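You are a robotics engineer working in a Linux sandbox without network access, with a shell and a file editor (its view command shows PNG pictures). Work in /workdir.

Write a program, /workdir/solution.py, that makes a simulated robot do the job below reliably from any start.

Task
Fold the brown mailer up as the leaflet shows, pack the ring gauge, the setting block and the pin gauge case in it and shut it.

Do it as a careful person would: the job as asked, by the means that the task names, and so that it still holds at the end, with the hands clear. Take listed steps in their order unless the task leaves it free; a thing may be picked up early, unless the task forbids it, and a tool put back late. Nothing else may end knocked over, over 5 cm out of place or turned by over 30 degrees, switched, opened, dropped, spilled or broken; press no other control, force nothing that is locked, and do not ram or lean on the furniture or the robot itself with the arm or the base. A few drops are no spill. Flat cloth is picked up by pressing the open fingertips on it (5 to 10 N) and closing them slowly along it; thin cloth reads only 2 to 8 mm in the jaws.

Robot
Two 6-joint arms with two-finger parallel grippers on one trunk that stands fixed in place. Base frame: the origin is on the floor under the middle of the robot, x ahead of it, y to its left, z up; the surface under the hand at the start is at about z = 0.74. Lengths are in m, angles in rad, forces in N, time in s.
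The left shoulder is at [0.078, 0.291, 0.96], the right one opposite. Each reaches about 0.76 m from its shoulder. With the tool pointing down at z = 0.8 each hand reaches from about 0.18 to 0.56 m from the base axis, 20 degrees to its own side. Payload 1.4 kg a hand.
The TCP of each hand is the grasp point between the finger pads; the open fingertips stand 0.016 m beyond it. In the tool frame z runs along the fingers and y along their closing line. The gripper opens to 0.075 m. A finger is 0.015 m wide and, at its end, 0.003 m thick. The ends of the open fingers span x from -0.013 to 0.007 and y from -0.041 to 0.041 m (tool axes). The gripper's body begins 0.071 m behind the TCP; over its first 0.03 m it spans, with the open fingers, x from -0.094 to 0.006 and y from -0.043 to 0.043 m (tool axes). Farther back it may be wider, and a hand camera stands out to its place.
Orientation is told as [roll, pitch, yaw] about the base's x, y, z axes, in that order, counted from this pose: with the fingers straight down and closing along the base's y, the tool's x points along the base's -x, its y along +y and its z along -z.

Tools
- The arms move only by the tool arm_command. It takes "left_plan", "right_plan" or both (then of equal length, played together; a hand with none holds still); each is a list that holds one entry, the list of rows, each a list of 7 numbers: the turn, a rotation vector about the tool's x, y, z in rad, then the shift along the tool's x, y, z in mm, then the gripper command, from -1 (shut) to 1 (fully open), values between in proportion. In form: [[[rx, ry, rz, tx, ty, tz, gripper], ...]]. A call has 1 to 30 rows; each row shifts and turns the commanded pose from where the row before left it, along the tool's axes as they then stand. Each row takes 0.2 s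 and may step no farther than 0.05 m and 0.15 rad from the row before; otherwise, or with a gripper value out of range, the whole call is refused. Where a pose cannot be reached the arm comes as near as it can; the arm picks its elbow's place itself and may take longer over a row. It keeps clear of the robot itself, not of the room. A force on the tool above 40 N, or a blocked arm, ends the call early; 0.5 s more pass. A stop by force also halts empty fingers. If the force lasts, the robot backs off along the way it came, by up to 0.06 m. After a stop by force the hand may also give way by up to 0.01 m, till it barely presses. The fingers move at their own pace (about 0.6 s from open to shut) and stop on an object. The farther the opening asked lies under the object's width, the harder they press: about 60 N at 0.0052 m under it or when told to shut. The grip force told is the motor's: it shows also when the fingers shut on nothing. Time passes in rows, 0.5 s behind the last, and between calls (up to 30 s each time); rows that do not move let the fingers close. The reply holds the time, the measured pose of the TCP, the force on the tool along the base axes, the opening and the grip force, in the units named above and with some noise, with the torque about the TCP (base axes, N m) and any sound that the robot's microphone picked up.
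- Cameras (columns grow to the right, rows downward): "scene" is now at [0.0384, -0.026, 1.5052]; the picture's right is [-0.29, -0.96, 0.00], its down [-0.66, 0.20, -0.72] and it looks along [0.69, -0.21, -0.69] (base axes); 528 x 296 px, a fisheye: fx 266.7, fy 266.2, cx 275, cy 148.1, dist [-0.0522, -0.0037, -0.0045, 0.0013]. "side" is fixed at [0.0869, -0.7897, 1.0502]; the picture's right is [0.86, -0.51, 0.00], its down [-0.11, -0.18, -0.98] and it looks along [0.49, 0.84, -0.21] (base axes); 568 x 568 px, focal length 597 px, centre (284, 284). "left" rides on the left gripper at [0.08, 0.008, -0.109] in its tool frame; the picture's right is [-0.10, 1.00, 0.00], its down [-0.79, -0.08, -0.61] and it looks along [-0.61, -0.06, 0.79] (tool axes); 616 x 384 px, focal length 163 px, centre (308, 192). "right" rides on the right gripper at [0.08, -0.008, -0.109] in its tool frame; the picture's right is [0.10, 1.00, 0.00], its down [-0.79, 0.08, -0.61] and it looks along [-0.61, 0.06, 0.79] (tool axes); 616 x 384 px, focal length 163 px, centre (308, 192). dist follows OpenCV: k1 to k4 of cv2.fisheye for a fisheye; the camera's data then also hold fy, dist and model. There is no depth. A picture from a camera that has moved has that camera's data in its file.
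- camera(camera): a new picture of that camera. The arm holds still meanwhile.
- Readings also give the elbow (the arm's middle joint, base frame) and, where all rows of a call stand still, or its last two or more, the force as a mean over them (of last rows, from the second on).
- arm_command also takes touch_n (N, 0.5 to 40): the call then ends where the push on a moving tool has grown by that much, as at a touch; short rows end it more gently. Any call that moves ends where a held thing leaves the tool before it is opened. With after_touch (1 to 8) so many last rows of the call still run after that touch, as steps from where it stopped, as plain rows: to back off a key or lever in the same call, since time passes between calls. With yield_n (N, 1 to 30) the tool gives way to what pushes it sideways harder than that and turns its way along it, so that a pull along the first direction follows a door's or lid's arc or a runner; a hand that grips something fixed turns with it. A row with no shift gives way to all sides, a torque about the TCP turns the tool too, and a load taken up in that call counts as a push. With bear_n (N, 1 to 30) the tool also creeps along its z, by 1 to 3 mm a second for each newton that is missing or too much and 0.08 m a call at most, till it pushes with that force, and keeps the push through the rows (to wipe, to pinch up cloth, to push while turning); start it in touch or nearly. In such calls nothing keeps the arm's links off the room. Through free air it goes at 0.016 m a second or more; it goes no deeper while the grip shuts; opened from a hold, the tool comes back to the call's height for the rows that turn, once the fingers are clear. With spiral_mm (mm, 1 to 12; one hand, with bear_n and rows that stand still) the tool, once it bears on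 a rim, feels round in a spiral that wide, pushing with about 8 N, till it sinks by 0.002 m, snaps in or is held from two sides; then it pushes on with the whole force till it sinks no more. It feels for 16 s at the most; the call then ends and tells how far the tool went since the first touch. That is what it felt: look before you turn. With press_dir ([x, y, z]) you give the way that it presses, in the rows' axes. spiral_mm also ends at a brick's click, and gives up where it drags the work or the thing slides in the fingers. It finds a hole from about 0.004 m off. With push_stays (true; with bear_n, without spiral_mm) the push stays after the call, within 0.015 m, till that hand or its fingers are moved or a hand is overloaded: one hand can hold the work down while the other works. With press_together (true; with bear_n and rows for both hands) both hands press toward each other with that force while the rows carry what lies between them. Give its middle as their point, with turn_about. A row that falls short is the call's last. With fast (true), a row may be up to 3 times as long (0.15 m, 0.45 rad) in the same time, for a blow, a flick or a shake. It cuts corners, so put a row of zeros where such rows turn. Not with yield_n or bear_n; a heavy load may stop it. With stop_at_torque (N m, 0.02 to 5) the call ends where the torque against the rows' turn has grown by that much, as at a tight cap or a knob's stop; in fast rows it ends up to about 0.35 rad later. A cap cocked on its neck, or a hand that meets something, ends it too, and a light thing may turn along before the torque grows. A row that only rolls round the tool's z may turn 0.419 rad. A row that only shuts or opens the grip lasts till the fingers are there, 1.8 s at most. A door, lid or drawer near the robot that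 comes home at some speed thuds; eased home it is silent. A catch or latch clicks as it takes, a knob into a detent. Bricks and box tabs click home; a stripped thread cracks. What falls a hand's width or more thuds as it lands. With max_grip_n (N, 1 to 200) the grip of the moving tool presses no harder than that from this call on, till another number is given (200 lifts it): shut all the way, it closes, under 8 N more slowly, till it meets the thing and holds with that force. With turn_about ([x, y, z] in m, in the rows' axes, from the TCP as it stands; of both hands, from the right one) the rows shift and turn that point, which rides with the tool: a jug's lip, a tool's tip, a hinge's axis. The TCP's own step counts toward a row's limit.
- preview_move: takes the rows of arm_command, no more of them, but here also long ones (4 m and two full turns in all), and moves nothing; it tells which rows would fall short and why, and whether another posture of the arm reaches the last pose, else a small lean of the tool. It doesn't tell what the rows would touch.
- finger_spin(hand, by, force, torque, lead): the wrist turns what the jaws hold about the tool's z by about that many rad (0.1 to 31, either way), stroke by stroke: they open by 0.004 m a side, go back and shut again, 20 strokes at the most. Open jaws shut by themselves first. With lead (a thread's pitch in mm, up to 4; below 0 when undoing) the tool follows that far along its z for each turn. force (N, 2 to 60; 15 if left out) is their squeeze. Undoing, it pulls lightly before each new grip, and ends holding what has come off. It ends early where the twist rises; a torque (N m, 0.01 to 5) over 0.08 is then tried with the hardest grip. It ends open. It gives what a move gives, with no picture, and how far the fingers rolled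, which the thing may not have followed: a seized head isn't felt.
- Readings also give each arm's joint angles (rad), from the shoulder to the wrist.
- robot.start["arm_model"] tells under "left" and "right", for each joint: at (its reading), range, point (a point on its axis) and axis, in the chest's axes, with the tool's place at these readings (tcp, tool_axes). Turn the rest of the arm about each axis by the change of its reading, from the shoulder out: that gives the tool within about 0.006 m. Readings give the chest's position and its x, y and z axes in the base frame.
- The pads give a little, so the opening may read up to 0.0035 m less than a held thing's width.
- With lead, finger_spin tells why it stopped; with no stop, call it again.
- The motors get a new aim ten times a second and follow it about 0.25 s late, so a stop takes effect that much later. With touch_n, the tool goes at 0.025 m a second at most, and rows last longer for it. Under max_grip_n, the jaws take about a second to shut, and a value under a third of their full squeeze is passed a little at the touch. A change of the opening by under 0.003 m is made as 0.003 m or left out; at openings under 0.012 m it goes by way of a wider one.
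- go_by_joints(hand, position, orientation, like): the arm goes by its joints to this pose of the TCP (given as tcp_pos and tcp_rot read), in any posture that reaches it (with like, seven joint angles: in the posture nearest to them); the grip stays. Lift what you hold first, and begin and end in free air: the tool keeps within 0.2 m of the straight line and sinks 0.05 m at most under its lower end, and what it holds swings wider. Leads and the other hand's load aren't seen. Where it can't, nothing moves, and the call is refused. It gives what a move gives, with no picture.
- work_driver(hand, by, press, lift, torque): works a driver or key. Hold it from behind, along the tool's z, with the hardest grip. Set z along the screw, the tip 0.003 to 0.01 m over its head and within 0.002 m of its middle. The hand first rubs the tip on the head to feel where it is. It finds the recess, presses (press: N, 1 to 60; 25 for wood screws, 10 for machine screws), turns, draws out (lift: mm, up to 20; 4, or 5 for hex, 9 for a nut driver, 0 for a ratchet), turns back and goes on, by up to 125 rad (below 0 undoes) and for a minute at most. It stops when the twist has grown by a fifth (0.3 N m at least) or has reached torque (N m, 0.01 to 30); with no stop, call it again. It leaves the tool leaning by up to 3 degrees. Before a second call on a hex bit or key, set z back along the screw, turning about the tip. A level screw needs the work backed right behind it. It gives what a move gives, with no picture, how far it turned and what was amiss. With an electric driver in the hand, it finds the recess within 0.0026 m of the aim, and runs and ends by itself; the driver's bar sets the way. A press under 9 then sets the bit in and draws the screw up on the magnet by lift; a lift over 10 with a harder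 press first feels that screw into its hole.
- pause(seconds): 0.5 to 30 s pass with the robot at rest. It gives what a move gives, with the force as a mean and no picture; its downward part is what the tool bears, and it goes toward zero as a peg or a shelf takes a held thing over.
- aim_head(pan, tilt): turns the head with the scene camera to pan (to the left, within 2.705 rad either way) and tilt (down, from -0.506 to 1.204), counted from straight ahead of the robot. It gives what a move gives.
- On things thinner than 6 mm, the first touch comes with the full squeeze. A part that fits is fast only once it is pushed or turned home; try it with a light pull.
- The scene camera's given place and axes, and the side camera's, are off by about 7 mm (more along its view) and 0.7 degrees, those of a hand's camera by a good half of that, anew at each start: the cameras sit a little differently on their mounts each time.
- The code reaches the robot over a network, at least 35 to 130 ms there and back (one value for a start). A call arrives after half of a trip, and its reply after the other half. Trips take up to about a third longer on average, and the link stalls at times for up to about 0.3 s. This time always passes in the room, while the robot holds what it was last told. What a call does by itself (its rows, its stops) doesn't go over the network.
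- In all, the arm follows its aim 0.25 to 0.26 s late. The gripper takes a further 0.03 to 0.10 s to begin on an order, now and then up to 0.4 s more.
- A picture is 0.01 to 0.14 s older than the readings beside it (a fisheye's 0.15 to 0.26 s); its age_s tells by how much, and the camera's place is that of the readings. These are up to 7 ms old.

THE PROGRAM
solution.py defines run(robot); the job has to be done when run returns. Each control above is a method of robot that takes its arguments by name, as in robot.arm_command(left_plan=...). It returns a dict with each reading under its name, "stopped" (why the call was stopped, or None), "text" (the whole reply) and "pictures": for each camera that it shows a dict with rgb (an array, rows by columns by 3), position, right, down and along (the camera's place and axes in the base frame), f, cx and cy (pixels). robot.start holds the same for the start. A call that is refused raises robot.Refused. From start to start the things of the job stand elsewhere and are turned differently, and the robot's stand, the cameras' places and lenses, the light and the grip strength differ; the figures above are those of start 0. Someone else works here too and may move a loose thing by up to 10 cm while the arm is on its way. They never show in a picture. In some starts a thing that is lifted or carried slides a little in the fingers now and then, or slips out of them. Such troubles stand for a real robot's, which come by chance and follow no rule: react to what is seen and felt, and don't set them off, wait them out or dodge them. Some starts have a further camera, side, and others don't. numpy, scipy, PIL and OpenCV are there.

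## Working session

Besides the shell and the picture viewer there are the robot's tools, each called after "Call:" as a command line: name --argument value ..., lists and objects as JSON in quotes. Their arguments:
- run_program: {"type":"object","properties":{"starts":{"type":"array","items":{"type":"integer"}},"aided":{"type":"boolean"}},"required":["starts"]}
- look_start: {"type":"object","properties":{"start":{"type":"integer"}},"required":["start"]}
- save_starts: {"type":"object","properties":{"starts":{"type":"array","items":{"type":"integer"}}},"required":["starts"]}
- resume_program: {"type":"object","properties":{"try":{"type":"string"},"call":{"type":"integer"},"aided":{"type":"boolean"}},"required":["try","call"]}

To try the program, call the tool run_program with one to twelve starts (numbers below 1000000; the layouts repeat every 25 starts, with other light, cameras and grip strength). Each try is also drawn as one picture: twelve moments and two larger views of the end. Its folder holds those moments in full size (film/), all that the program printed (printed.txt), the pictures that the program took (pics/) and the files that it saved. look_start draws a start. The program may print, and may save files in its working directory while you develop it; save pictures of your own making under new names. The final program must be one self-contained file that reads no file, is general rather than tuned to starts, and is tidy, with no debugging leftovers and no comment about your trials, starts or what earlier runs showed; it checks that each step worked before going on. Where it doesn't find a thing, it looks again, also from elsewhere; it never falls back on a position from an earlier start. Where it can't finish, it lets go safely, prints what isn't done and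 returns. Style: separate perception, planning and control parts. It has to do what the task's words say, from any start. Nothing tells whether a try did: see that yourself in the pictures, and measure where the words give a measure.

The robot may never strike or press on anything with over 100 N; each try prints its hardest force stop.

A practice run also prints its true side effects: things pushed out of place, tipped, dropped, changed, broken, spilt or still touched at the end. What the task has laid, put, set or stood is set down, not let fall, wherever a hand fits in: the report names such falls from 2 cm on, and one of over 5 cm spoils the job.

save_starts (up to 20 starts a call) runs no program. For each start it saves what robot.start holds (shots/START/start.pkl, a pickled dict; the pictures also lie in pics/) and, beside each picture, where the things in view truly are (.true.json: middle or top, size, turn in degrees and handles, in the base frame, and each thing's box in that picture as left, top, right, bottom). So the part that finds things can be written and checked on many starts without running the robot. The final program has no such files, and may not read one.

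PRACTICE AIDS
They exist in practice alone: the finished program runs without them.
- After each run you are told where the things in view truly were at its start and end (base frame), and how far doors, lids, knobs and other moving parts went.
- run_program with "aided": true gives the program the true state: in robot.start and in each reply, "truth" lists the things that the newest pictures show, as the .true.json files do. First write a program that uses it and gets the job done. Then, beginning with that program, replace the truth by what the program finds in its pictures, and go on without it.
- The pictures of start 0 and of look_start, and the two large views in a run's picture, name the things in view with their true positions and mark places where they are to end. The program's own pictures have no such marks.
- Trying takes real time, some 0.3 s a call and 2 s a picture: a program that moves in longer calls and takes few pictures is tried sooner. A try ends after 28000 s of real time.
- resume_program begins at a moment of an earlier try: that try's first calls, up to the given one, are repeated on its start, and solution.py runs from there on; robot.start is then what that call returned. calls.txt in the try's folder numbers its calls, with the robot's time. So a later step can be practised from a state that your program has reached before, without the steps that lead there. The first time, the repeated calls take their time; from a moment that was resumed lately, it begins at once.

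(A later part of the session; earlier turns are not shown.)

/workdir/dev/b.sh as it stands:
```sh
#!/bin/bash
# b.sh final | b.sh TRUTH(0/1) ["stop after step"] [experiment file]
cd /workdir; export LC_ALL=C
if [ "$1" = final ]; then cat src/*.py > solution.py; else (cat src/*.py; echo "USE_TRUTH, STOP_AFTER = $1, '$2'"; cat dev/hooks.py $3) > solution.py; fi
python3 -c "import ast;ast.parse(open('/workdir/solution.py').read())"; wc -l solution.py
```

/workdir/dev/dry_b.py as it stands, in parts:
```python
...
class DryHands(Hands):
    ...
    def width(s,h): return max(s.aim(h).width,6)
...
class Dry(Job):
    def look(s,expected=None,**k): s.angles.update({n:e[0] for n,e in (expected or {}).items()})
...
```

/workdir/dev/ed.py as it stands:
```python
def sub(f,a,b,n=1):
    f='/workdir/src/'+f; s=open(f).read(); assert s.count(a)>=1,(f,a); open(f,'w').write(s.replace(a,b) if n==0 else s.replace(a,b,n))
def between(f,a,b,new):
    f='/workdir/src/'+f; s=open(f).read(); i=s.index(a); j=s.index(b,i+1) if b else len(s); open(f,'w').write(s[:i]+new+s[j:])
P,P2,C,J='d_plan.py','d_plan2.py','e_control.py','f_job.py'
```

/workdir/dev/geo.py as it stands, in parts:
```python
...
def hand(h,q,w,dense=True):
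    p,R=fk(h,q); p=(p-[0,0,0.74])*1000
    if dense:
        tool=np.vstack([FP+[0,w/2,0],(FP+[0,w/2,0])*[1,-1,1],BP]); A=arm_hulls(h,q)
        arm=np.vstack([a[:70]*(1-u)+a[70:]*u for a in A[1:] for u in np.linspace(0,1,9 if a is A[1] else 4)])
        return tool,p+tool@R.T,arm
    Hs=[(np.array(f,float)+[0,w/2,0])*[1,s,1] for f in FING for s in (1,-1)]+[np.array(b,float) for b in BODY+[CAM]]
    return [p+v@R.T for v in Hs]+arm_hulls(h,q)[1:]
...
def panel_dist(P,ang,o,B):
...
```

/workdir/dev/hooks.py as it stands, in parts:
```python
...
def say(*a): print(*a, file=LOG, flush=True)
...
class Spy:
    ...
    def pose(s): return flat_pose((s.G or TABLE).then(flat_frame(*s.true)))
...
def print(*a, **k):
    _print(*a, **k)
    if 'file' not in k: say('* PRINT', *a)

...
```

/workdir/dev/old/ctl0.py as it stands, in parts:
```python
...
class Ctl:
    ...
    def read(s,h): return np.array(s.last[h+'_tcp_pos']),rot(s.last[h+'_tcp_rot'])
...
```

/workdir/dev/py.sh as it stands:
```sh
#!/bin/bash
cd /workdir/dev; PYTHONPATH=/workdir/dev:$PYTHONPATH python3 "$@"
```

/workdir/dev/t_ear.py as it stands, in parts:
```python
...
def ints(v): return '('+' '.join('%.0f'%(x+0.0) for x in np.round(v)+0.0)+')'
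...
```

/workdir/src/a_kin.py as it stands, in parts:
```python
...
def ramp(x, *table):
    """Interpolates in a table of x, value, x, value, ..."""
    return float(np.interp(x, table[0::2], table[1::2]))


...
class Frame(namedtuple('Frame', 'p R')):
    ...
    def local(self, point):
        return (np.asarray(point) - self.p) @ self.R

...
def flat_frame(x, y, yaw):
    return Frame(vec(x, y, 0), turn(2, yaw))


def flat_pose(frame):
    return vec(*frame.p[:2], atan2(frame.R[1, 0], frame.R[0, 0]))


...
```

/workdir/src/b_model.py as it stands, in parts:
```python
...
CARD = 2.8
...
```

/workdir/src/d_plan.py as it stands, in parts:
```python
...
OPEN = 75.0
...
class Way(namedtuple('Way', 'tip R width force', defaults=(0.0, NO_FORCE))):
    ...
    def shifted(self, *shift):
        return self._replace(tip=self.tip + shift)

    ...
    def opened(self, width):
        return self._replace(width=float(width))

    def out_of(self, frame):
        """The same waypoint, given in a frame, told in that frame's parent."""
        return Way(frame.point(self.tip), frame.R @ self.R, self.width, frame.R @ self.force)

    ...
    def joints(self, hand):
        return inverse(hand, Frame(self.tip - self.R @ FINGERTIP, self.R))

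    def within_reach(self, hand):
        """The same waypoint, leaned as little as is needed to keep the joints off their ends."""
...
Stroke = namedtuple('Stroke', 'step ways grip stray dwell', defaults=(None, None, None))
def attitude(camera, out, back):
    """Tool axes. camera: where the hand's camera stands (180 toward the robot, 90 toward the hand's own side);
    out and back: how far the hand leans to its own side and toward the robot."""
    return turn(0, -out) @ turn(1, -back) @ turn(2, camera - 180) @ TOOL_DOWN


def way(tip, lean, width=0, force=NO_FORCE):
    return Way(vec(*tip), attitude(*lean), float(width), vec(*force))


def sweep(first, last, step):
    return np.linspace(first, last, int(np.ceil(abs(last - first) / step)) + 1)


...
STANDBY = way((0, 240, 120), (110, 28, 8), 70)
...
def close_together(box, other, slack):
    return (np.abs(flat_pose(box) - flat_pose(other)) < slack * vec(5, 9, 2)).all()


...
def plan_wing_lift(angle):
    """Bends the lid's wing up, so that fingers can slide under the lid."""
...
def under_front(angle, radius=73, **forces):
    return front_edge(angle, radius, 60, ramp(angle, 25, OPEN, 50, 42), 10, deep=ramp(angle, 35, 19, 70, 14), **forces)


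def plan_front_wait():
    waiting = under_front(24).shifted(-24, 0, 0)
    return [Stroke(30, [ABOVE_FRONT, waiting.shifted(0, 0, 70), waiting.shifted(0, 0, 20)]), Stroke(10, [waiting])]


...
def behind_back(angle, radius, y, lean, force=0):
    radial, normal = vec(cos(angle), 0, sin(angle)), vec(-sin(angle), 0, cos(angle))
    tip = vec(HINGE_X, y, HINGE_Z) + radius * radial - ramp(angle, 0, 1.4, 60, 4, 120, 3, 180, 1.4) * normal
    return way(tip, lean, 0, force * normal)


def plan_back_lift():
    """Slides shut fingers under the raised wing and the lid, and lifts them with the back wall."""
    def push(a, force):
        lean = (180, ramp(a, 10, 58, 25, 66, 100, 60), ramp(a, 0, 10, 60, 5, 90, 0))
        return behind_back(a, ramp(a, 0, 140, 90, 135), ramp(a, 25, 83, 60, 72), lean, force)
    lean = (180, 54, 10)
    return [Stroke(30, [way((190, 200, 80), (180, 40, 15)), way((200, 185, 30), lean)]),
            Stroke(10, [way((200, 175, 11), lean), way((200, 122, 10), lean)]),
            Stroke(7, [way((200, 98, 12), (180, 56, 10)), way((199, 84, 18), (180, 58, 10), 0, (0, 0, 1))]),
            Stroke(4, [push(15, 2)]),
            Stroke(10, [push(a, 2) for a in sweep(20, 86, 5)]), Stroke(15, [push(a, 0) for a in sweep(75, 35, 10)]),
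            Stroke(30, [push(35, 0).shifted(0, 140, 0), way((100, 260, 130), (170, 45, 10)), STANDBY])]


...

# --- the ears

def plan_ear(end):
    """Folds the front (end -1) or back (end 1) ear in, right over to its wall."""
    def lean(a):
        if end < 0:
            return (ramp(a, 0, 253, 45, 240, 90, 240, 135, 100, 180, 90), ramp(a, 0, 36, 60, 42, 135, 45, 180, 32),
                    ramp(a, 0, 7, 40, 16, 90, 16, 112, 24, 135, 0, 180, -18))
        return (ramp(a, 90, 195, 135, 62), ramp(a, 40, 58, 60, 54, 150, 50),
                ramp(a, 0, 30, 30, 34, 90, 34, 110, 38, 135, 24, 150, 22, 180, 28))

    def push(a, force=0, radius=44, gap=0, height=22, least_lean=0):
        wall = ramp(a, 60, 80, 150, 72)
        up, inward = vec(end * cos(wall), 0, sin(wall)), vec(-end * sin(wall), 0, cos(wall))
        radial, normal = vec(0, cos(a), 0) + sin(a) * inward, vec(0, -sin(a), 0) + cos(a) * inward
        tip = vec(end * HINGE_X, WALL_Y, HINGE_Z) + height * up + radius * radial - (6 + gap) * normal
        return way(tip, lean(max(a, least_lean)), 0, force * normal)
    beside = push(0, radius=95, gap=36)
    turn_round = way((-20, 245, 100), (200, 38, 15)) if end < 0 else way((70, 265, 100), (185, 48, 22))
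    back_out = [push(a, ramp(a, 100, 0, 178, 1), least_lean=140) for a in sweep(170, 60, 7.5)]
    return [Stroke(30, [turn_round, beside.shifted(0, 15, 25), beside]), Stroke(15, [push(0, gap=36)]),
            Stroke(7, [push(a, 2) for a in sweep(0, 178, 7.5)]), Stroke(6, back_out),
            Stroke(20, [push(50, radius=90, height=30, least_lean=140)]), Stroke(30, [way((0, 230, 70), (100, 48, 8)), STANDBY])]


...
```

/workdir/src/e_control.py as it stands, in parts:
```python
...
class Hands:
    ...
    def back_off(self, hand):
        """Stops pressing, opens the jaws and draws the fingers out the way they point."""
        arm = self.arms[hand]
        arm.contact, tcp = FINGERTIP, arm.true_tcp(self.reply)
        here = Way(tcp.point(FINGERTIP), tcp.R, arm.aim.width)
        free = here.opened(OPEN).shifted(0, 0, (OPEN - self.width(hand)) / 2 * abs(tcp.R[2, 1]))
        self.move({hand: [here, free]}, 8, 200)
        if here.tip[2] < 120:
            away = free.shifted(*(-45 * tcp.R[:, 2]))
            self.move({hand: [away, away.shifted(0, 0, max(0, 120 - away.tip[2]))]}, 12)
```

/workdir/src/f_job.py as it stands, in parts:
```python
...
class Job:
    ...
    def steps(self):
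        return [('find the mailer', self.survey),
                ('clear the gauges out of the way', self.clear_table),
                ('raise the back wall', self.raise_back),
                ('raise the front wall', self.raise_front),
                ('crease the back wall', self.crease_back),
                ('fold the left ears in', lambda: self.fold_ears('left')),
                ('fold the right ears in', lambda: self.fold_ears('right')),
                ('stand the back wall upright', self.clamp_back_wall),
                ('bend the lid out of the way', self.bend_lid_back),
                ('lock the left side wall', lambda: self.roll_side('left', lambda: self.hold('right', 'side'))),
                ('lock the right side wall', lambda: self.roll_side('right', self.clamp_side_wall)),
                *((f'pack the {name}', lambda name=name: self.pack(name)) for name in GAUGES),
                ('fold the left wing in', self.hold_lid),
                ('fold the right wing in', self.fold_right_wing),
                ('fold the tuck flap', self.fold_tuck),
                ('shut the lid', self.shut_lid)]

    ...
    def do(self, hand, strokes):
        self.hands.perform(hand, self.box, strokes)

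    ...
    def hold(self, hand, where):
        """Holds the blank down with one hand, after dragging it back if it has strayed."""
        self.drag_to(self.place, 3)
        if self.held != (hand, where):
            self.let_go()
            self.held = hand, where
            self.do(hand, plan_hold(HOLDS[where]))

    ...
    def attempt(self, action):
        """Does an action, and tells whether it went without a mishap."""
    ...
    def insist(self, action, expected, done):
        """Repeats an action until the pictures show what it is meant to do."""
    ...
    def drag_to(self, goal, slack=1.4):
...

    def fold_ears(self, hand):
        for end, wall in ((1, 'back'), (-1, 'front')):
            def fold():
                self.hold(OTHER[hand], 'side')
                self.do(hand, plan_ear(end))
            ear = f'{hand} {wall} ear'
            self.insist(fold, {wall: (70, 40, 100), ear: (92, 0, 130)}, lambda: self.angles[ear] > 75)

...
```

```bash
cd /workdir && PYTHONPATH=dev python3 - <<'EOF'
from ed import *
sub(C, """        free = here.opened(OPEN).shifted(0, 0, (OPEN - self.width(hand)) / 2 * abs(tcp.R[2, 1]))
""", """        width = OPEN if self.width(hand) > 1.5 * CARD else 4 * CARD
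        free = here.opened(width).shifted(0, 0, (width - self.width(hand)) / 2 * abs(tcp.R[2, 1]))
""")
EOF
cat > dev/x_back.py <<'EOF'

MISHAPS = 100
def experiment(job):
    job.drag_to(job.places[0])
    def lift_wing():
        job.hold('right', 'lid')
        job.do('left', plan_wing_lift(job.angles['left wing']))
    job.insist(lift_wing, {'left wing': (24, 0, 45)}, lambda: job.angles['left wing'] >= 12)
    rng = np.random.default_rng(1); inside = [False]
    for n in range(72):
        cam, back = ((180, 10), (205, 10), (158, 10), (180, 24))[n % 4]
        dx, dz = rng.uniform(-6, 6), rng.uniform(-2, 2)
        def trial():
            if job.held is None: inside[0] = False
            job.hold('right', 'base against the back')
            w = lambda x, y, z, out, f=0: way((x + dx, y, z + dz), (cam, out, back), 0, (0, 0, f))
            if not inside[0]:
                job.do('left', [Stroke(30, [way((190, 200, 80), (180, 40, 15)), w(200, 185, 30, 54)]), Stroke(10, [w(200, 175, 11, 54)])]); inside[0] = True
            job.do('left', [Stroke(7, [w(200, 122, 10, 54), w(200, 98, 12, 56), w(199, 84, 18, 58, 1), w(198, 83, 26, 58, 2)])])
            say('* got', cam, back, 'B=%.1f' % job.robot.ang['back'], ints(job.robot.pose()))
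            job.do('left', [Stroke(10, [w(200, 112, 10, 54)])])
        if not job.attempt(trial):
            say('* KICK', cam, back); job.look()
        elif n % 4 == 3 and np.abs(job.robot.pose() - flat_pose(job.box)).max() > 4.5 or abs(job.robot.pose()[2] - flat_pose(job.box)[2]) > 1.2:
            job.box = flat_frame(*job.robot.pose())
            if not close_together(job.box, job.place, 3): job.do('left', [Stroke(10, [way((200, 185, 14), (180, 54, 10))]), Stroke(30, [STANDBY])]); inside[0] = False
EOF
dev/b.sh 0 "" dev/x_back.py
```

```text
2085 solution.py
```

Call:
resume_program --try "113_start37" --call 66 --aided true

```text
start 37: the program ran to its end; ended at 606 s after 211 calls; force stops 1, the hardest at 40 N; side effects: mailer is still touched; mailer left dust is still touched; picture: runs/118_start37/film.png
truly, at the start (base frame, m): brown mailer middle [0.433, 0.038, 0.741], turned -91.0 degrees; ring gauge middle [0.609, 0.238, 0.748], turned 157.0 degrees; brown mailer inside top [0.437, 0.038, 0.743], turned -91.0 degrees; setting block middle [0.328, 0.373, 0.748], turned 63.0 degrees; pin gauge case middle [0.402, -0.363, 0.748], turned -133.0 degrees; brown mailer left front ear middle [0.339, 0.168, 0.741], turned to -0.0 degrees (shut 90.0, open 0.0); brown mailer left wall top middle [0.437, 0.218, 0.741], turned to 0.0 degrees (shut 90.0, open 0.0); brown mailer left inner wall middle [0.437, 0.257, 0.741], turned to 0.0 degrees (shut 90.0, open 0.0); brown mailer left outer wall middle [0.436, 0.178, 0.741], turned to 0.0 degrees (shut 90.0, open 0.0); brown mailer right front ear middle [0.333, -0.087, 0.741], turned to -0.0 degrees (shut 90.0, open 0.0); brown mailer front wall middle [0.335, 0.04, 0.741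], turned to 0.0 degrees (shut 90.0, open 0.0); brown mailer right outer wall middle [0.43, -0.102, 0.741], turned to -0.0 degrees (shut 90.0, open 0.0); brown mailer left back ear middle [0.532, 0.164, 0.741], turned to 0.0 degrees (shut 90.0, open 0.0); brown mailer right wall top middle [0.429, -0.142, 0.741], turned to 0.0 degrees (shut 90.0, open 0.0); brown mailer right inner wall middle [0.428, -0.181, 0.741], turned to 0.0 degrees (shut 90.0, open 0.0); brown mailer back wall middle [0.531, 0.036, 0.741], turned to -0.0 degrees (shut 90.0, open 0.0)
truly, at the end (base frame, m): brown mailer middle [0.332, -0.007, 0.741], turned -96.0 degrees; ring gauge middle [0.612, 0.317, 0.748], turned 159.0 degrees; brown mailer inside top [0.336, -0.007, 0.743], turned -96.0 degrees; setting block middle [0.328, 0.373, 0.748], turned 63.0 degrees; pin gauge case middle [0.402, -0.363, 0.748], turned -133.0 degrees; brown mailer left lid wing middle [0.537, 0.086, 0.761], turned to 40.0 degrees (shut 90.0, open 0.0); brown mailer left back ear middle [0.442, 0.11, 0.742], turned to 0.0 degrees (shut 90.0, open 0.0); brown mailer front wall middle [0.235, 0.003, 0.742], turned to 0.0 degrees (shut 90.0, open 0.0); brown mailer back wall middle [0.43, -0.017, 0.742], turned to 0.8 degrees (shut 90.0, open 0.0); brown mailer lid middle [0.526, -0.027, 0.744], turned to 0.2 degrees (shut 90.0, open 0.0); brown mailer left outer wall middle [0.347, 0.133, 0.741], turned to 0.0 degrees (shut 90.0, open 0.0); brown mailer right outer wall middle [0.318, -0.146, 0.742], turned to 0.1 degrees (shut 90.0, open 0.0); brown mailer tuck flap middle [0.618, -0.036, 0.745], turned to 0.0 degrees (shut 90.0, open 0.0); brown mailer left front ear middle [0.249, 0.13, 0.742], turned to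 0.1 degrees (shut 90.0, open 0.0); brown mailer right front ear middle [0.223, -0.124, 0.742], turned to 0.3 degrees (shut 90.0, open 0.0); brown mailer right back ear middle [0.415, -0.144, 0.742], turned to 0.1 degrees (shut 90.0, open 0.0)
truly, parts that move: brown mailer left front ear turns from 90 (shut) to 0 (open) degrees: -0 at the start, -0 to 0.1 on the way, 0.1 at the end; brown mailer left wall top turns from 90 (shut) to 0 (open) degrees: 0 at the start, 0 to 0.1 on the way, 0.1 at the end; brown mailer left inner wall turns from 90 (shut) to 0 (open) degrees: 0 at the start, -0.1 to 0 on the way, -0.1 at the end; brown mailer left outer wall turns from 90 (shut) to 0 (open) degrees: 0 at the start, 0 to 0.1 on the way, 0 at the end; brown mailer right front ear turns from 90 (shut) to 0 (open) degrees: -0 at the start, -0 to 0.4 on the way, 0.3 at the end; brown mailer front wall turns from 90 (shut) to 0 (open) degrees: 0 at the start, 0 to 0 on the way, 0 at the end; brown mailer right outer wall turns from 90 (shut) to 0 (open) degrees: -0 at the start, -0 to 0.4 on the way, 0.1 at the end; brown mailer left back ear turns from 90 (shut) to 0 (open) degrees: 0 at the start, 0 to 0.1 on the way, 0 at the end
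Trying again: a move fell short: stopped in row 14 (right hand): the force on the tool passed its limit at 40 N (the readings are from after the stop); the commanded pose is now the measured one
DONE
```

```bash
cd /workdir && grep -E '^\* (got|KICK)' runs/118_start37/log.txt | awk '{k=$3" "$4; s[k]=s[k]" "($2=="KICK"?"KICK":substr($5,3))} END{for(k in s) print k":"s[k]}'; grep '^!!' runs/118_start37/log.txt | cut -c1-120
```

```text
180 24: 4.9 4.3 5.2 4.1 4.1 5.2 4.8 4.8 4.9 6.2 4.2 4.3 4.1 3.8 4.0 5.5 4.6 4.2
205 10: 6.3 6.5 5.8 6.0 6.0 6.9 6.9 5.7 6.5 5.7 6.4 6.2 6.3 5.8 5.1 4.7 6.6 6.3
180 10: 5.2 5.6 4.9 6.0 5.8 5.7 5.4 5.8 5.6 5.7 5.6 5.3 5.1 5.2 5.8 5.3 5.6 KICK
158 10: 4.3 3.9 4.3 4.1 3.5 4.1 4.0 3.6 4.1 4.8 3.3 3.9 3.7 3.1 3.4 3.9 4.1 3.3
!! #257 ['stopped in row 14 (right hand): the force on the tool passed its limit at 40 N (the readings are from after th
```

```bash
cd /workdir && cat > dev/t_ear.py <<'EOF'
import sys,glob,pickle,geo,collections
for _f in sorted(glob.glob('/workdir/src/*.py')): exec(compile(open(_f).read(),_f,'exec'))
def ints(v): return '('+' '.join('%.0f'%(x+0.0) for x in np.round(v)+0.0)+')'
box=flat_frame(375,0,0)
for end in (1,-1):
  st=plan_ear(end); ways=st[0].ways+st[1].ways+st[2].ways[::3]
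  for k,w in enumerate(ways):
    w=w.out_of(box).within_reach('left'); q,m=w.joints('left'); tool,P,arm=geo.hand('left',np.radians(q),0)
    d=collections.defaultdict(lambda:(45,0),geo.panel_dist(P,{'B':82,'Lid':1,'Lw':0,'F':80},box.p,box.R)); far=tool[:,2]<-40; j=P[far,2].argmin()
    print('%3.0f %s'%(max(k-4,0)*178/8,ints(box.local(w.tip))),'margin %.0f Li %.0f %s lowest %s %s'%(m,d['Li'][0],ints(tool[d['Li'][1]]),ints(box.local(P[far][j])),ints(tool[far][j])))
EOF
dev/py.sh t_ear.py
```

```text
  0 (70 265 100) margin 38 Li 45 (7 0 16) lowest (28 351 120) (6 43 -71)
  0 (107 210 41) margin 34 Li 52 (6 43 -71) lowest (49 288 42) (6 43 -71)
  0 (107 195 16) margin 35 Li 23 (6 43 -71) lowest (49 273 17) (6 43 -71)
  0 (107 144 16) margin 41 Li 15 (6 43 -71) lowest (49 222 17) (6 43 -71)
  0 (71 144 22) margin 40 Li 21 (6 43 -71) lowest (13 222 24) (6 43 -71)
 22 (54 143 25) margin 32 Li 22 (6 43 -71) lowest (-7 218 25) (6 43 -71)
 44 (39 136 28) margin 27 Li 25 (6 43 -71) lowest (-24 210 28) (6 43 -71)
 67 (28 123 30) margin 28 Li 32 (6 43 -71) lowest (-35 197 35) (6 43 -71)
 89 (23 107 32) margin 27 Li 36 (6 43 -71) lowest (-39 181 39) (6 43 -71)
111 (25 90 34) margin 25 Li 25 (77 20 -101) lowest (-94 200 12) (97 20 -115)
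134 (33 74 33) margin 29 Li 36 (97 -20 -115) lowest (-3 234 38) (97 -20 -115)
156 (46 62 30) margin 34 Li 38 (97 -20 -115) lowest (20 224 41) (97 -20 -115)
178 (61 56 25) margin 35 Li 32 (97 -20 -115) lowest (25 216 35) (97 -20 -115)
  0 (-20 245 100) margin 47 Li 45 (7 0 16) lowest (-10 304 131) (-33 17 -40)
  0 (-107 210 41) margin 24 Li 56 (-7 -3 16) lowest (-110 328 43) (-92 23 -55)
  0 (-107 195 16) margin 22 Li 42 (-58 -12 -36) lowest (-110 313 18) (-92 23 -55)
  0 (-107 144 16) margin 18 Li 29 (-92 -23 -55) lowest (-110 262 18) (-92 23 -55)
  0 (-71 144 22) margin 27 Li 25 (-26 0 -7) lowest (-75 262 24) (-92 23 -55)
 22 (-54 143 25) margin 26 Li 23 (-92 23 -55) lowest (-54 261 24) (-92 23 -55)
 44 (-39 136 28) margin 26 Li 23 (-92 23 -55) lowest (-34 254 26) (-92 23 -55)
 67 (-28 123 30) margin 29 Li 22 (-92 23 -55) lowest (-23 241 25) (-92 23 -55)
 89 (-23 107 32) margin 30 Li 22 (-94 43 -71) lowest (-38 241 25) (-94 43 -71)
111 (-25 90 34) margin 27 Li 45 (7 0 16) lowest (-53 139 57) (7 18 -42)
134 (-33 74 33) margin 44 Li 45 (7 0 16) lowest (-42 236 55) (97 20 -115)
156 (-46 62 30) margin 50 Li 45 (7 0 16) lowest (-26 103 66) (7 13 -40)
178 (-61 56 25) margin 52 Li 45 (7 0 16) lowest (-32 89 63) (7 13 -40)
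```

```bash
cd /workdir && PYTHONPATH=dev python3 - <<'EOF'
from ed import *
# back lift: finger's edge askew to the hinge
sub(P, "lean = (180, ramp(a, 10, 58, 25, 66, 100, 60), ramp(a, 0, 10, 60, 5, 90, 0))", "lean = (ramp(a, 15, 203, 45, 180), ramp(a, 10, 58, 25, 66, 100, 60), ramp(a, 0, 10, 60, 5, 90, 0))")
sub(P, "    lean = (180, 54, 10)\n", "    lean = (203, 54, 10)\n")
sub(P, "way((200, 98, 12), (180, 56, 10)), way((199, 84, 18), (180, 58, 10), 0, (0, 0, 1))", "way((200, 98, 12), (203, 56, 10)), way((199, 84, 18), (203, 58, 10), 0, (0, 0, 1))")
# ears
sub(P, "beside = push(0, radius=95, gap=36)\n", "beside, behind = (push(0, radius=radius, gap=36).shifted(0, 0, 10) for radius in (95, 44))\n")
sub(P, "Stroke(15, [push(0, gap=36)]),", "Stroke(15, [behind]),")
sub(P, """# --- the ears

""", """def plan_wing_flatten():
    \"\"\"Pushes the raised wing back into the lid's plane, while the back wall gives way.\"\"\"
    def push(a, force=0):
        return behind_back(a, 140, 138, (180, 14, 58), -force)
    return [Stroke(30, [push(120).shifted(0, 50, 0), push(120)]), Stroke(8, [push(a, 1.5) for a in sweep(100, 45, 10)]),
            Stroke(12, [push(a) for a in sweep(55, 110, 14)]), Stroke(30, [push(120).shifted(0, 50, 0), STANDBY])]


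# --- the ears

""")
sub(J, """    def fold_ears(self, hand):""", """    def flatten_wing(self):
        def push():
            self.hold('right', 'side')
            self.do('left', plan_wing_flatten())
        self.insist(push, {'back': (62, 40, 100), 'left wing': (3, -25, 60)}, lambda: self.angles['left wing'] < 20)

    def fold_ears(self, hand):""")
sub(J, """                ('fold the left ears in',""", """                ('lay the left wing flat again', self.flatten_wing),
                ('fold the left ears in',""")
# waiting in front of the front wall
sub(P, """    waiting = under_front(24).shifted(-24, 0, 0)
""", """    waiting = under_front(24).shifted(-22, 0, -2)._replace(R=attitude(90, 10, 11))
""")
EOF
dev/py.sh dry_b.py 700 200 600 | cut -c1-170; dev/py.sh dry.py 570 200 600;  dev/py.sh dry.py 745 305 430
```

```text
places (335 0 0) (375 0 0)
  46 raise the back wall [7] l(199 84 18) : table l -1@4(-94 43 -71)
  55 raise the back wall [15] l(180 205 75) : ROW -1@0
  69 raise the front wall [11] r(-108 -59 46) : beam r -13@10(7 60 -64)
  70 raise the front wall [2] r(-108 -59 26) : beam r -13@0(-92 60 -64)
  73 raise the front wall [5] r(-86 -59 28) : beam r -11@0(-92 60 -64)
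  76 raise the front wall [6] l(5 0 7) r(-86 -59 28) : beam r -1@0(-92 60 -64)
  77 raise the front wall [14] r(-44 -58 65) : beam r -1@0(-92 60 -64)
  78 raise the front wall [11] r(-108 -59 76) : beam r -18@10(6 43 -88)
  79 raise the front wall [9] r(0 -240 120) : beam r -8@0(6 43 -86)
  84 raise the front wall [12] l(-106 -47 91) : beam l -16@11(6 -43 -88)
  85 raise the front wall [5] l(-106 -47 41) : beam l -16@0(6 -43 -88)
  86 raise the front wall [19] l(4 -43 48) : beam l -9@0(-35 -28 -133)
  100 lay the left wing flat [16] l(-6 138 124) : beam l -8@12(83 -20 -135)
  101 lay the left wing flat [25] l(163 138 98) : beam l -1@0(83 -20 -135)
  103 lay the left wing flat [16] l(0 240 120) : beam l -8@2(83 -20 -135)
  156 bend the lid out of th [20] l(20 10 140) : beam l -2@12(83 -20 -135)
  159 bend the lid out of th [20] l(0 240 120) : beam l -2@6(83 -20 -135)
calls 253
places (235 0 0) (375 0 0)
  48 raise the back wall [7] l(199 84 18) : table l -1@4(-94 43 -71)
  101 crease the back wall [9] l(171 70 89) : leaflet l -14@8(-94 43 -71)
  102 crease the back wall [30] l(1 30 155) : leaflet l -14@0(-94 43 -71)
calls 263
places (340 -70 0) (375 -70 0)
  1 find the mailer [10] l(17 441 265) r(-126 -234 265) : wall l -107@0(-92 57 -55)
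  49 raise the back wall [7] l(199 84 18) : table l -1@4(-94 43 -71)
  58 raise the back wall [15] l(180 205 75) : ROW -1@0
  127 fold the right ears in [19] r(107 -195 26) : ROW -1@0
calls 256
```

```bash
cd /workdir; wc -l src/*.py; cat src/f_job.py
```

```text
  148 src/a_kin.py
  126 src/b_model.py
  222 src/c_see.py
  119 src/c_see2.py
   60 src/c_see3.py
  522 src/d_plan.py
   99 src/d_plan2.py
  160 src/e_control.py
  486 src/f_job.py
 1942 total


# ----------------------------------------------------------------------------------------------------------------
# The job
# ----------------------------------------------------------------------------------------------------------------

TABLE = flat_frame(0, 0, 0)
HEAD_TILT = 1.1
TRIES, MISHAPS = 5, 10
UPRIGHT = {'front': (90, 55, 100), 'back': (90, 55, 100)}


class Job:
    """Does the steps in their order, looks after each, and repeats one that did not work."""

    def __init__(self, robot):
        self.robot, self.calibration = robot, Calibration()
        self.hands = Hands(robot, self.calibration)
        self.box = self.bench = self.places = self.place = self.held = self.lid = None
        self.angles, self.gauges, self.mishaps = dict(FLAT), {}, 0
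        self.glimpses = {name: [] for name in GAUGES}

    def steps(self):
        return [('find the mailer', self.survey),
                ('clear the gauges out of the way', self.clear_table),
                ('raise the back wall', self.raise_back),
                ('raise the front wall', self.raise_front),
                ('crease the back wall', self.crease_back),
                ('lay the left wing flat again', self.flatten_wing),
                ('fold the left ears in', lambda: self.fold_ears('left')),
                ('fold the right ears in', lambda: self.fold_ears('right')),
                ('stand the back wall upright', self.clamp_back_wall),
                ('bend the lid out of the way', self.bend_lid_back),
                ('lock the left side wall', lambda: self.roll_side('left', lambda: self.hold('right', 'side'))),
                ('lock the right side wall', lambda: self.roll_side('right', self.clamp_side_wall)),
                *((f'pack the {name}', lambda name=name: self.pack(name)) for name in GAUGES),
                ('fold the left wing in', self.hold_lid),
                ('fold the right wing in', self.fold_right_wing),
                ('fold the tuck flap', self.fold_tuck),
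                ('shut the lid', self.shut_lid)]

    # --- looking

    def picture(self, camera):
        reply = self.robot.camera(camera=camera)
        return self.calibration.correct(Picture(camera, reply['pictures'][camera], {**self.hands.reply, **reply}))

    def look(self, expected=None):
        """Measures the box frame, and the folds that expected names, each with its likely angle and its range."""
        expected = expected or {}
        pictures = [self.picture(camera) for camera in ('scene', *(SIDE if expected else ()))]
        self.angles.update({name: likely for name, (likely, _, _) in expected.items()})
        self.box, self.angles = track_mailer(pictures, self.box, self.angles, {n: e[1:] for n, e in expected.items()})

    def gauge_picture(self, camera, name, inside=False):
        """A picture in which the mailer and the other gauges count as hidden; inside, the mailer's floor does not."""
        picture = self.picture(camera)
        picture.robot += mailer_parts(self.box, self.angles, FLAT if inside else PANELS) + [self.bench.leaflet()]
        picture.robot += [(frame, GAUGES[other].margin) for other, frame in self.gauges.items() if other != name]
        return picture

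    def seek_on_bench(self, name, camera, passed_over=()):
        picture = self.gauge_picture(camera, name)
        picture.robot += [(frame, GAUGES[name].margin) for frame in passed_over]
        return find_gauge(picture, name, self.bench.area(), 0.56)

    def seek_in_tray(self, name, camera):
        x, y, _ = self.box.p
        return find_gauge(self.gauge_picture(camera, name, True), name, (x - 48, x + 48, y - 85, y + 85), 0.45, True)

    def sightings(self, name, tray):
        """What one view after another finds of a gauge. The hands' far views come last, and tell each place once."""
        for posture, hand in zip((PARK, LOOK_OUT), SIDE):
            self.attempt(lambda: self.both(TABLE, [posture]))
            yield tray and self.seek_in_tray(name, 'scene') or self.seek_on_bench(name, 'scene')
            if tray:
                self.do(hand, [Stroke(30, OVER_TRAY)])
                found = self.seek_in_tray(name, hand)
                self.do(hand, [Stroke(30, OVER_TRAY[:1])])
                yield found
        for posture, hand in product((PARK, LOOK_OUT), SIDE):
            self.attempt(lambda: self.both(TABLE, [posture]))
            found = self.seek_on_bench(name, hand, self.glimpses[name])
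            self.glimpses[name] += [found] if found else []
            yield found

    def locate(self, name, tray=False):
        """Seeks a gauge all over the bench, and in the tray if there is one."""
        found = next(filter(None, self.sightings(name, tray)), None)
        if not found:
            raise Trouble(f'the {name} is nowhere to be seen')
        self.gauges[name] = found

    # --- acting

    def do(self, hand, strokes):
        self.hands.perform(hand, self.box, strokes)

    def both(self, frame, ways, step=30):
        self.hands.move({hand: [way.for_hand(hand).out_of(frame) for way in ways] for hand in SIDE}, step)

    def each(self, ways, step):
        """Moves both hands together, each through its own waypoints in the box frame."""
        self.hands.move({hand: [way.for_hand(hand).out_of(self.box) for way in ways[hand]] for hand in SIDE}, step)

    def in_box(self, hand):
        """A hand's waypoint in the box frame, told for the left hand."""
        return self.hands.aim(hand).out_of(self.box.inverse()).for_hand(hand)

    def hold(self, hand, where):
        """Holds the blank down with one hand, after dragging it back if it has strayed."""
        self.drag_to(self.place, 3)
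        if self.held != (hand, where):
            self.let_go()
            self.held = hand, where
            self.do(hand, plan_hold(HOLDS[where]))

    def let_go(self):
        if not self.held:
            return
        (hand, where), self.held = self.held, None
        if where == 'wing':
            self.do(hand, plan_wing_release(self.lid) + plan_wing_trim(self.lid))
            self.look({'left wing': (90, 30, 130)})
        else:
            self.do(hand, (plan_release if where in HOLDS else plan_unclamp)(self.in_box(hand)))
            self.look({'front': (84, 55, 95), 'back': (82, 55, 95), 'lid': (-18, -40, 10)} if where == 'ears' else None)

    def count(self, mishap):
        self.mishaps += 1
        if self.mishaps > MISHAPS:
            raise Trouble(f'too much went wrong; at last {mishap}')
        print('Trying again:', mishap)

    def recover(self):
        """Puts back a held gauge and takes both hands off the work, last the one that holds the mailer down."""
        if self.hands.carrying:
            name, hand, at = self.hands.carrying
            with suppress(Trouble):
                high = self.hands.aim(hand).shifted(0, 0, 110 - self.hands.tip(hand)[2])
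                self.hands.move({hand: [high, at.opened(high.width).shifted(0, 0, 100)]}, 20)
                self.set_down(name, hand, at, (50, 20, 5), 24)
        self.held = self.hands.carrying = None
        x, y, _ = self.box.p if self.box else (0, 0, 0)
        for hand in sorted(SIDE, key=lambda hand: self.hands.aim(hand).force.any()):
            with suppress(Trouble):
                self.hands.back_off(hand)
            with suppress(Trouble):
                self.hands.perform(hand, flat_frame(max(x, 300), y, 0), [Stroke(30, [STANDBY])])

    def attempt(self, action):
        """Does an action, and tells whether it went without a mishap."""
        try:
            action()
        except Mishap as mishap:
            self.count(mishap)
            self.recover()
            return False
        return True

    def insist(self, action, expected, done):
        """Repeats an action until the pictures show what it is meant to do."""
        for _ in range(TRIES):
            self.attempt(action)
            self.look(expected)
            if done():
                return
        raise Trouble(f'{TRIES} tries did not do it' + ''.join(f', {name} at {self.angles[name]:.0f}' for name in expected))

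    def drag_to(self, goal, slack=1.4):
        def drag():
            holds = {hand: drag_hold(hand, self.box) for hand in SIDE}
            self.hands.move({hand: [hold.pressing(0, 0, 0).shifted(0, 0, z) for z in (90, 5)] for hand, hold in holds.items()})
            self.hands.move({hand: [hold] for hand, hold in holds.items()}, 5)
            for _ in range(8):
                before = self.hands.tips()
                self.hands.move(drag_leg({hand: self.hands.aim(hand) for hand in SIDE}, before, self.box, goal), 5)
                self.box = dragged = carried_along(self.box, before, self.hands.tips())
                self.look()
                if close_together(self.box, goal, 1) or not close_together(self.box, dragged, 7):
                    break
            resting = {hand: self.hands.aim(hand)._replace(tip=tip, force=NO_FORCE) for hand, tip in self.hands.tips().items()}
            self.hands.move({hand: [resting[hand].shifted(0, 0, z) for z in (0, 8, 40, 90)] for hand in SIDE}, 12)
            self.both(goal, [STANDBY])
        self.place = goal
        if not close_together(self.box, goal, slack):
            self.let_go()
            self.insist(drag, {}, lambda: close_together(self.box, goal, slack))

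    # --- getting ready

    def seek_blank(self):
        """Gives a picture of the head camera and the rough frame of the flat blank in it."""
        for posture in (PARK, LOOK_OUT):
            self.both(TABLE, [posture])
            overview = self.picture('scene')
            blank = find_blank(overview)
            if blank:
                return overview, blank
        raise Trouble('the blank is nowhere to be seen')

    def survey(self):
        """Finds the blank and the bench, and calibrates both arms against the blank's outline."""
        self.robot.aim_head(pan=0, tilt=HEAD_TILT)
        overview, self.box = self.seek_blank()
        for _ in range(TRIES):
            self.calibration.forget()
            self.box = self.calibration.learn(overview, self.box)
            middle = work_places(find_bench(overview, self.box))[0].p[1]
            above = flat_frame(np.clip(self.box.p[0], 345, 390), middle, 0)
            for hand in SIDE:
                for view in CALIBRATION_WAYS:
                    self.hands.perform(hand, above, [Stroke(30, [view] * 2)])
                    self.box = self.calibration.learn(self.picture(hand), self.box)
                self.hands.perform(hand, TABLE, [Stroke(30, [PARK])])
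            overview, blank = self.seek_blank()
            if self.calibration.sound() and close_together(blank, self.box, 3):
                self.bench = find_bench(overview, self.box)
                self.places = work_places(self.bench)
                return
            self.box = blank
        raise Trouble('the hand cameras do not make out the blank')

    def clear_table(self):
        for name in ('pin gauge case', 'setting block', 'ring gauge'):
            self.locate(name)
        in_the_way = folding_space(self.box, self.places)
        for _, name in product(range(TRIES), GAUGES):
            if in_the_way(name, self.gauges[name].p):
                self.attempt(lambda: self.shift_gauge(name, in_the_way))
                self.locate(name)
        self.look()

    # --- folding the tray

    def raise_back(self):
        def lift_wing():
            self.hold('right', 'lid')
            self.do('left', plan_wing_lift(self.angles['left wing']))

        def lift_back():
            if self.angles['left wing'] < 12:
                self.insist(lift_wing, {'left wing': (24, 0, 45)}, lambda: self.angles['left wing'] >= 12)
            self.hold('right', 'base against the back' if self.box.p[0] > 295 else 'base near the beam')
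            self.do('left', plan_back_lift())

        def bend_back():
            self.place = flat_frame(max(self.place.p[0], 300), self.place.p[1], 0)
            self.hold('right', 'side')
            self.do('left', plan_back_crease(self.angles['back'], False))
        self.drag_to(self.places[0])
        self.insist(lift_back, {'back': (45, 0, 70), 'lid': (0, -10, 40), 'left wing': (24, 0, 45)}, lambda: self.angles['back'] > 22)
        self.insist(bend_back, {'back': (62, 30, 85), 'lid': (0, -10, 40)}, lambda: self.angles['back'] > 45)

    def raise_front(self):
        def lift():
            self.drag_to(self.place, 3)
            self.let_go()
            self.look({'back': (52, 25, 80)})
            back, hold = self.angles['back'], HOLDS['base against the front']
            self.do('right', plan_front_wait())
            self.do('left', plan_rock(back, self.angles['front']))
            self.do('right', [Stroke(5, [under_front(24)])])
            self.do('left', [Stroke(5, [on_lid(back + 8)])] + plan_hold(hold)[:1])
            self.held = 'left', 'base against the front'
            self.each({'left': [hold], 'right': [under_front(24, inward=4, lift=3.5)]}, 10)
            self.do('right', plan_front_lift())

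        def crease():
            self.hold('right', 'side')
            self.do('left', plan_front_crease(self.angles['front']))
        self.drag_to(self.places[1])
        self.insist(lift, {'front': (40, 0, 70)}, lambda: self.angles['front'] > 22)
        self.insist(crease, {'front': (70, 20, 100)}, lambda: self.angles['front'] > 55)

    def crease_back(self):
        def crease():
            self.hold('right', 'side')
            self.do('left', plan_back_crease(self.angles['back'], True))
        self.insist(crease, {'back': (80, 40, 105), 'lid': (0, -10, 40)}, lambda: self.angles['back'] > 62)

    def flatten_wing(self):
        def push():
            self.hold('right', 'side')
            self.do('left', plan_wing_flatten())
        self.insist(push, {'back': (62, 40, 100), 'left wing': (3, -25, 60)}, lambda: self.angles['left wing'] < 20)

    def fold_ears(self, hand):
        for end, wall in ((1, 'back'), (-1, 'front')):
            def fold():
                self.hold(OTHER[hand], 'side')
                self.do(hand, plan_ear(end))
            ear = f'{hand} {wall} ear'
            self.insist(fold, {wall: (70, 40, 100), ear: (92, 0, 130)}, lambda: self.angles[ear] > 75)

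    def clamp_back_wall(self):
        """Leaves the right hand holding the back wall upright by its ear."""
        def clamp():
            self.hold('left', 'side')
            self.do('right', plan_back_upright() + plan_front_upright() + plan_ear_clamp())
            self.do('left', plan_release(self.in_box('left')))
            self.held = 'right', 'ears'
        if self.held != ('right', 'ears') or self.angles['back'] < 83:
            self.insist(clamp, UPRIGHT, lambda: self.held and self.angles['back'] > 83)

    def clamp_side_wall(self):
        """Leaves the left hand holding the tray by its finished side wall."""
        if self.held != ('left', 'wall'):
            self.do('left', plan_wall_clamp())
            self.let_go()
            self.held = 'left', 'wall'

    def bend_lid_back(self):
        def bend():
            self.clamp_back_wall()
            if self.angles['left wing'] > 10:
                self.do('left', plan_lid_push(142, 125, 110))
            self.do('left', plan_lid_push(10, 140, 122))
        self.insist(bend, {'back': (91, 60, 95), 'lid': (-15, -30, 20), 'left wing': (2, -25, 40)},
                    lambda: self.angles['back'] > 83 and self.angles['lid'] < -6 and self.angles['left wing'] < 14)

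    def roll_side(self, hand, steady):
        outer, ridge, inner = (f'{hand} {part}' for part in ('outer', 'ridge', 'inner'))

        def curl():
            steady()
            self.do(hand, plan_curl(side_edge_height(hand, self.angles)))

        def roll():
            steady()
            self.hands.clicks = 0
            self.do(hand, plan_roll())
            self.hands.arms[hand].contact = RIDGE_CONTACT
            pressing = False
            for force in RIDGE_FORCES:
                try:
                    self.do(hand, ([] if pressing else plan_ridge_press()) + plan_ridge_cycle(force))
                    pressing = True
                except Mishap as mishap:
                    self.count(mishap)
                    pressing = False
                if self.hands.clicks >= 2:
                    break
            self.do(hand, plan_ridge_release())
            self.hands.arms[hand].contact = FINGERTIP
        self.insist(curl, {inner: (20, 0, 60), ridge: (10, 0, 40)}, lambda: side_edge_height(hand, self.angles) > 25)
        self.insist(roll, {outer: (90, 0, 95), ridge: (90, 0, 100), inner: (90, 0, 120)}, lambda: self.hands.clicks >= 2)
        self.angles.update({part: 90 for part in (outer, ridge, inner, f'{hand} front ear', f'{hand} back ear')}, front=87, back=87)

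    # --- packing

    def surroundings(self):
        return Surroundings(self.bench, self.box, self.angles, self.gauges)

    def take(self, name, leans):
        """Grips a gauge and lifts it a little. Gives the grasp, or None if the gauge cannot be reached so."""
        confirmed = None
        for _ in range(2 * TRIES):
            grasp = self.surroundings().grasp(name, leans)
            if not grasp:
                return None
            hand, at = grasp.hand, grasp.way
            self.hands.move({hand: [hover(at, 130), hover(at, 60)]})
            x, y, _ = self.gauges[name].p
            seen = find_gauge(self.gauge_picture(hand, name), name, (x - 30, x + 30, y - 30, y + 30), 0.42) or confirmed
            if seen:
                self.gauges[name] = seen
                again = self.surroundings().grasp(name, leans)
                if not again or again.hand != hand or np.trace(again.way.R.T @ at.R) < 2.8:
                    self.hands.move({hand: [hover(at, 130)]})
                    continue
                grasp, at = again, again.way
                shut = GAUGES[name].width - 10
                self.hands.follow({hand: [hover(at, 30), at.shifted(0, 0, 6), at]}, 10)
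                down = self.hands.aim(hand)
                self.hands.move({hand: [down.opened(shut + 10)] + [down.opened(shut)] * 3 + [down.opened(shut).shifted(0, 0, 12)]}, 5)
                if self.hands.grips(hand, GAUGES[name].width):
                    self.hands.carrying = name, hand, at
                    return grasp
                self.hands.move({hand: [down.opened(shut), down]}, 6)
            self.hands.move({hand: [hover(at, 130)]})
            self.locate(name)
            confirmed = np.linalg.norm(self.gauges[name].p - [x, y, 0]) < 8 and self.gauges[name]
        raise Trouble(f'the {name} could not be gripped')

    def carry(self, grasp, ways):
        """Lifts a gripped gauge just clear of the others and takes it through some waypoints."""
        hand, width = grasp.hand, self.hands.aim(grasp.hand).width
        self.hands.follow({hand: [grasp.way.opened(width).shifted(0, 0, CARRY_HEIGHT)] * 2}, 10, UP)
        sag = self.hands.aim(hand).tip[2] - self.hands.tip(hand)[2]
        self.hands.move({hand: [way.opened(width).shifted(0, 0, sag) for way in ways]}, 15)

    def set_down(self, name, hand, at, heights, gap):
        """Lowers a held gauge until it bears on what is under it, and opens the jaws by a gap."""
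        at = at.opened(GAUGES[name].width - 10)
        self.hands.follow({hand: [at.shifted(0, 0, z) for z in heights]}, 10)
        down = self.hands.aim(hand).shifted(0, 0, -heights[-1])
        self.hands.move({hand: [down.pressing(0, 0, -3)]}, 3)
        self.hands.carrying = None
        free = down.opened(GAUGES[name].width + gap)._replace(tip=self.hands.tip(hand) + UP)
        self.hands.move({hand: [down, free, free]}, 3)
        self.hands.move({hand: [free.shifted(0, 0, 25), free.shifted(0, 0, 105)]}, 10)

    def shift_gauge(self, name, in_the_way):
        """Moves a gauge, low over the table, to a free place within easy reach."""
        grasp = self.take(name, (-12, 0, 12, PACKING_LEAN, 36, 46))
        if grasp:
            at = self.surroundings().parking_way(name, grasp, in_the_way)
            self.carry(grasp, [at.shifted(0, 0, CARRY_HEIGHT)])
            self.set_down(name, grasp.hand, at, (20, 5), 24)

    def pack(self, name):
        def put_in():
            grasp = self.take(name, (PACKING_LEAN,))
            if not grasp:
                return self.shift_gauge(name, folding_space(self.box, [self.box] * 2))
            hand, at = grasp.hand, slot_way(name, self.box)
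            beside = at.shifted(*(self.box.R[:, 1] * (SIDE[hand] * 215 - SLOTS[name])))
            self.carry(grasp, [beside.shifted(0, 0, CARRY_HEIGHT), beside.shifted(0, 0, 95), at.shifted(0, 0, 95)])
            self.set_down(name, hand, at, (85, 50, 18, 5), 6)
            self.do(hand, [Stroke(30, [STANDBY.shifted(0, -25, 20)])])
        self.attempt(self.let_go)
        for _ in range(TRIES + 2):
            self.locate(name, tray=True)
            if lies_in_tray(self.gauges[name], self.box):
                return
            self.attempt(put_in)
        raise Trouble(f'the {name} could not be packed')

    # --- shutting

    def pinch_wing(self, hand):
        """Folds a wing flat against the lid while the other hand, which holds the lid, pushes back."""
        self.do(hand, plan_wing_approach(self.lid))
        ways, holder = [way.for_hand(hand).out_of(self.box) for way in wing_fold_ways(self.lid)], self.hands.aim(OTHER[hand])
        self.hands.move({hand: ways, OTHER[hand]: [holder.pressing(*(holder.force - 0.6 * way.force)) for way in ways]}, 6)

    def hold_lid(self):
        """Leaves the left hand holding the open lid, with the left wing folded against it."""
        def pinch():
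            self.let_go()
            self.both(self.box, [STANDBY])
            self.look({'lid': (-16, -35, 10), 'tuck': (0, -20, 30)})
            self.lid = np.clip(self.angles['lid'], -14, -6)
            self.do('right', plan_tuck_clamp(self.lid))
            self.pinch_wing('left')
            self.do('left', [Stroke(4, [bearing(wing_way(self.lid, 180), 14)])])
            self.do('right', plan_tuck_unclamp(self.lid))
            self.held, self.angles['left wing'] = ('left', 'wing'), 172
        if self.held != ('left', 'wing'):
            self.insist(pinch, {'lid': (-14, -25, 10)}, lambda: self.held and 1.3 * CARD < self.hands.width('left') < 4 * CARD)

    def fold_right_wing(self):
        def fold():
            self.hold_lid()
            self.pinch_wing('right')
            self.do('right', plan_wing_release(self.lid) + [Stroke(30, [STANDBY])])
        self.insist(fold, {'lid': (-14, -25, 10), 'right wing': (90, 0, 130)}, lambda: self.angles['right wing'] > 72)

    def fold_tuck(self):
        """Leaves the right hand astride the lid and its folded tuck flap."""
        def fold():
            self.hold_lid()
            self.do('right', plan_tuck_fold(self.lid))
        self.insist(fold, {'lid': (-14, -25, 10), 'tuck': (112, 0, 130)}, lambda: self.held and self.angles['tuck'] > 85)
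        self.let_go()

    def shut_lid(self):
        self.do('right', plan_shut(self.lid))
        self.look({'lid': (90, 20, 95), 'tuck': (90, 40, 120)})
        if self.angles['lid'] < 78:
            raise Trouble('the lid does not stay shut')


def run(robot):
    job = Job(robot)
    steps = job.steps()
    for number, (name, step) in enumerate(steps):
        try:
            step()
        except Exception as trouble:
            print(f'Could not {name}: {trouble}. Not done:', '; '.join(name for name, _ in steps[number:]))
            with suppress(robot.Refused):
                job.recover()
            return
    print('The mailer is folded, packed and shut.')
```

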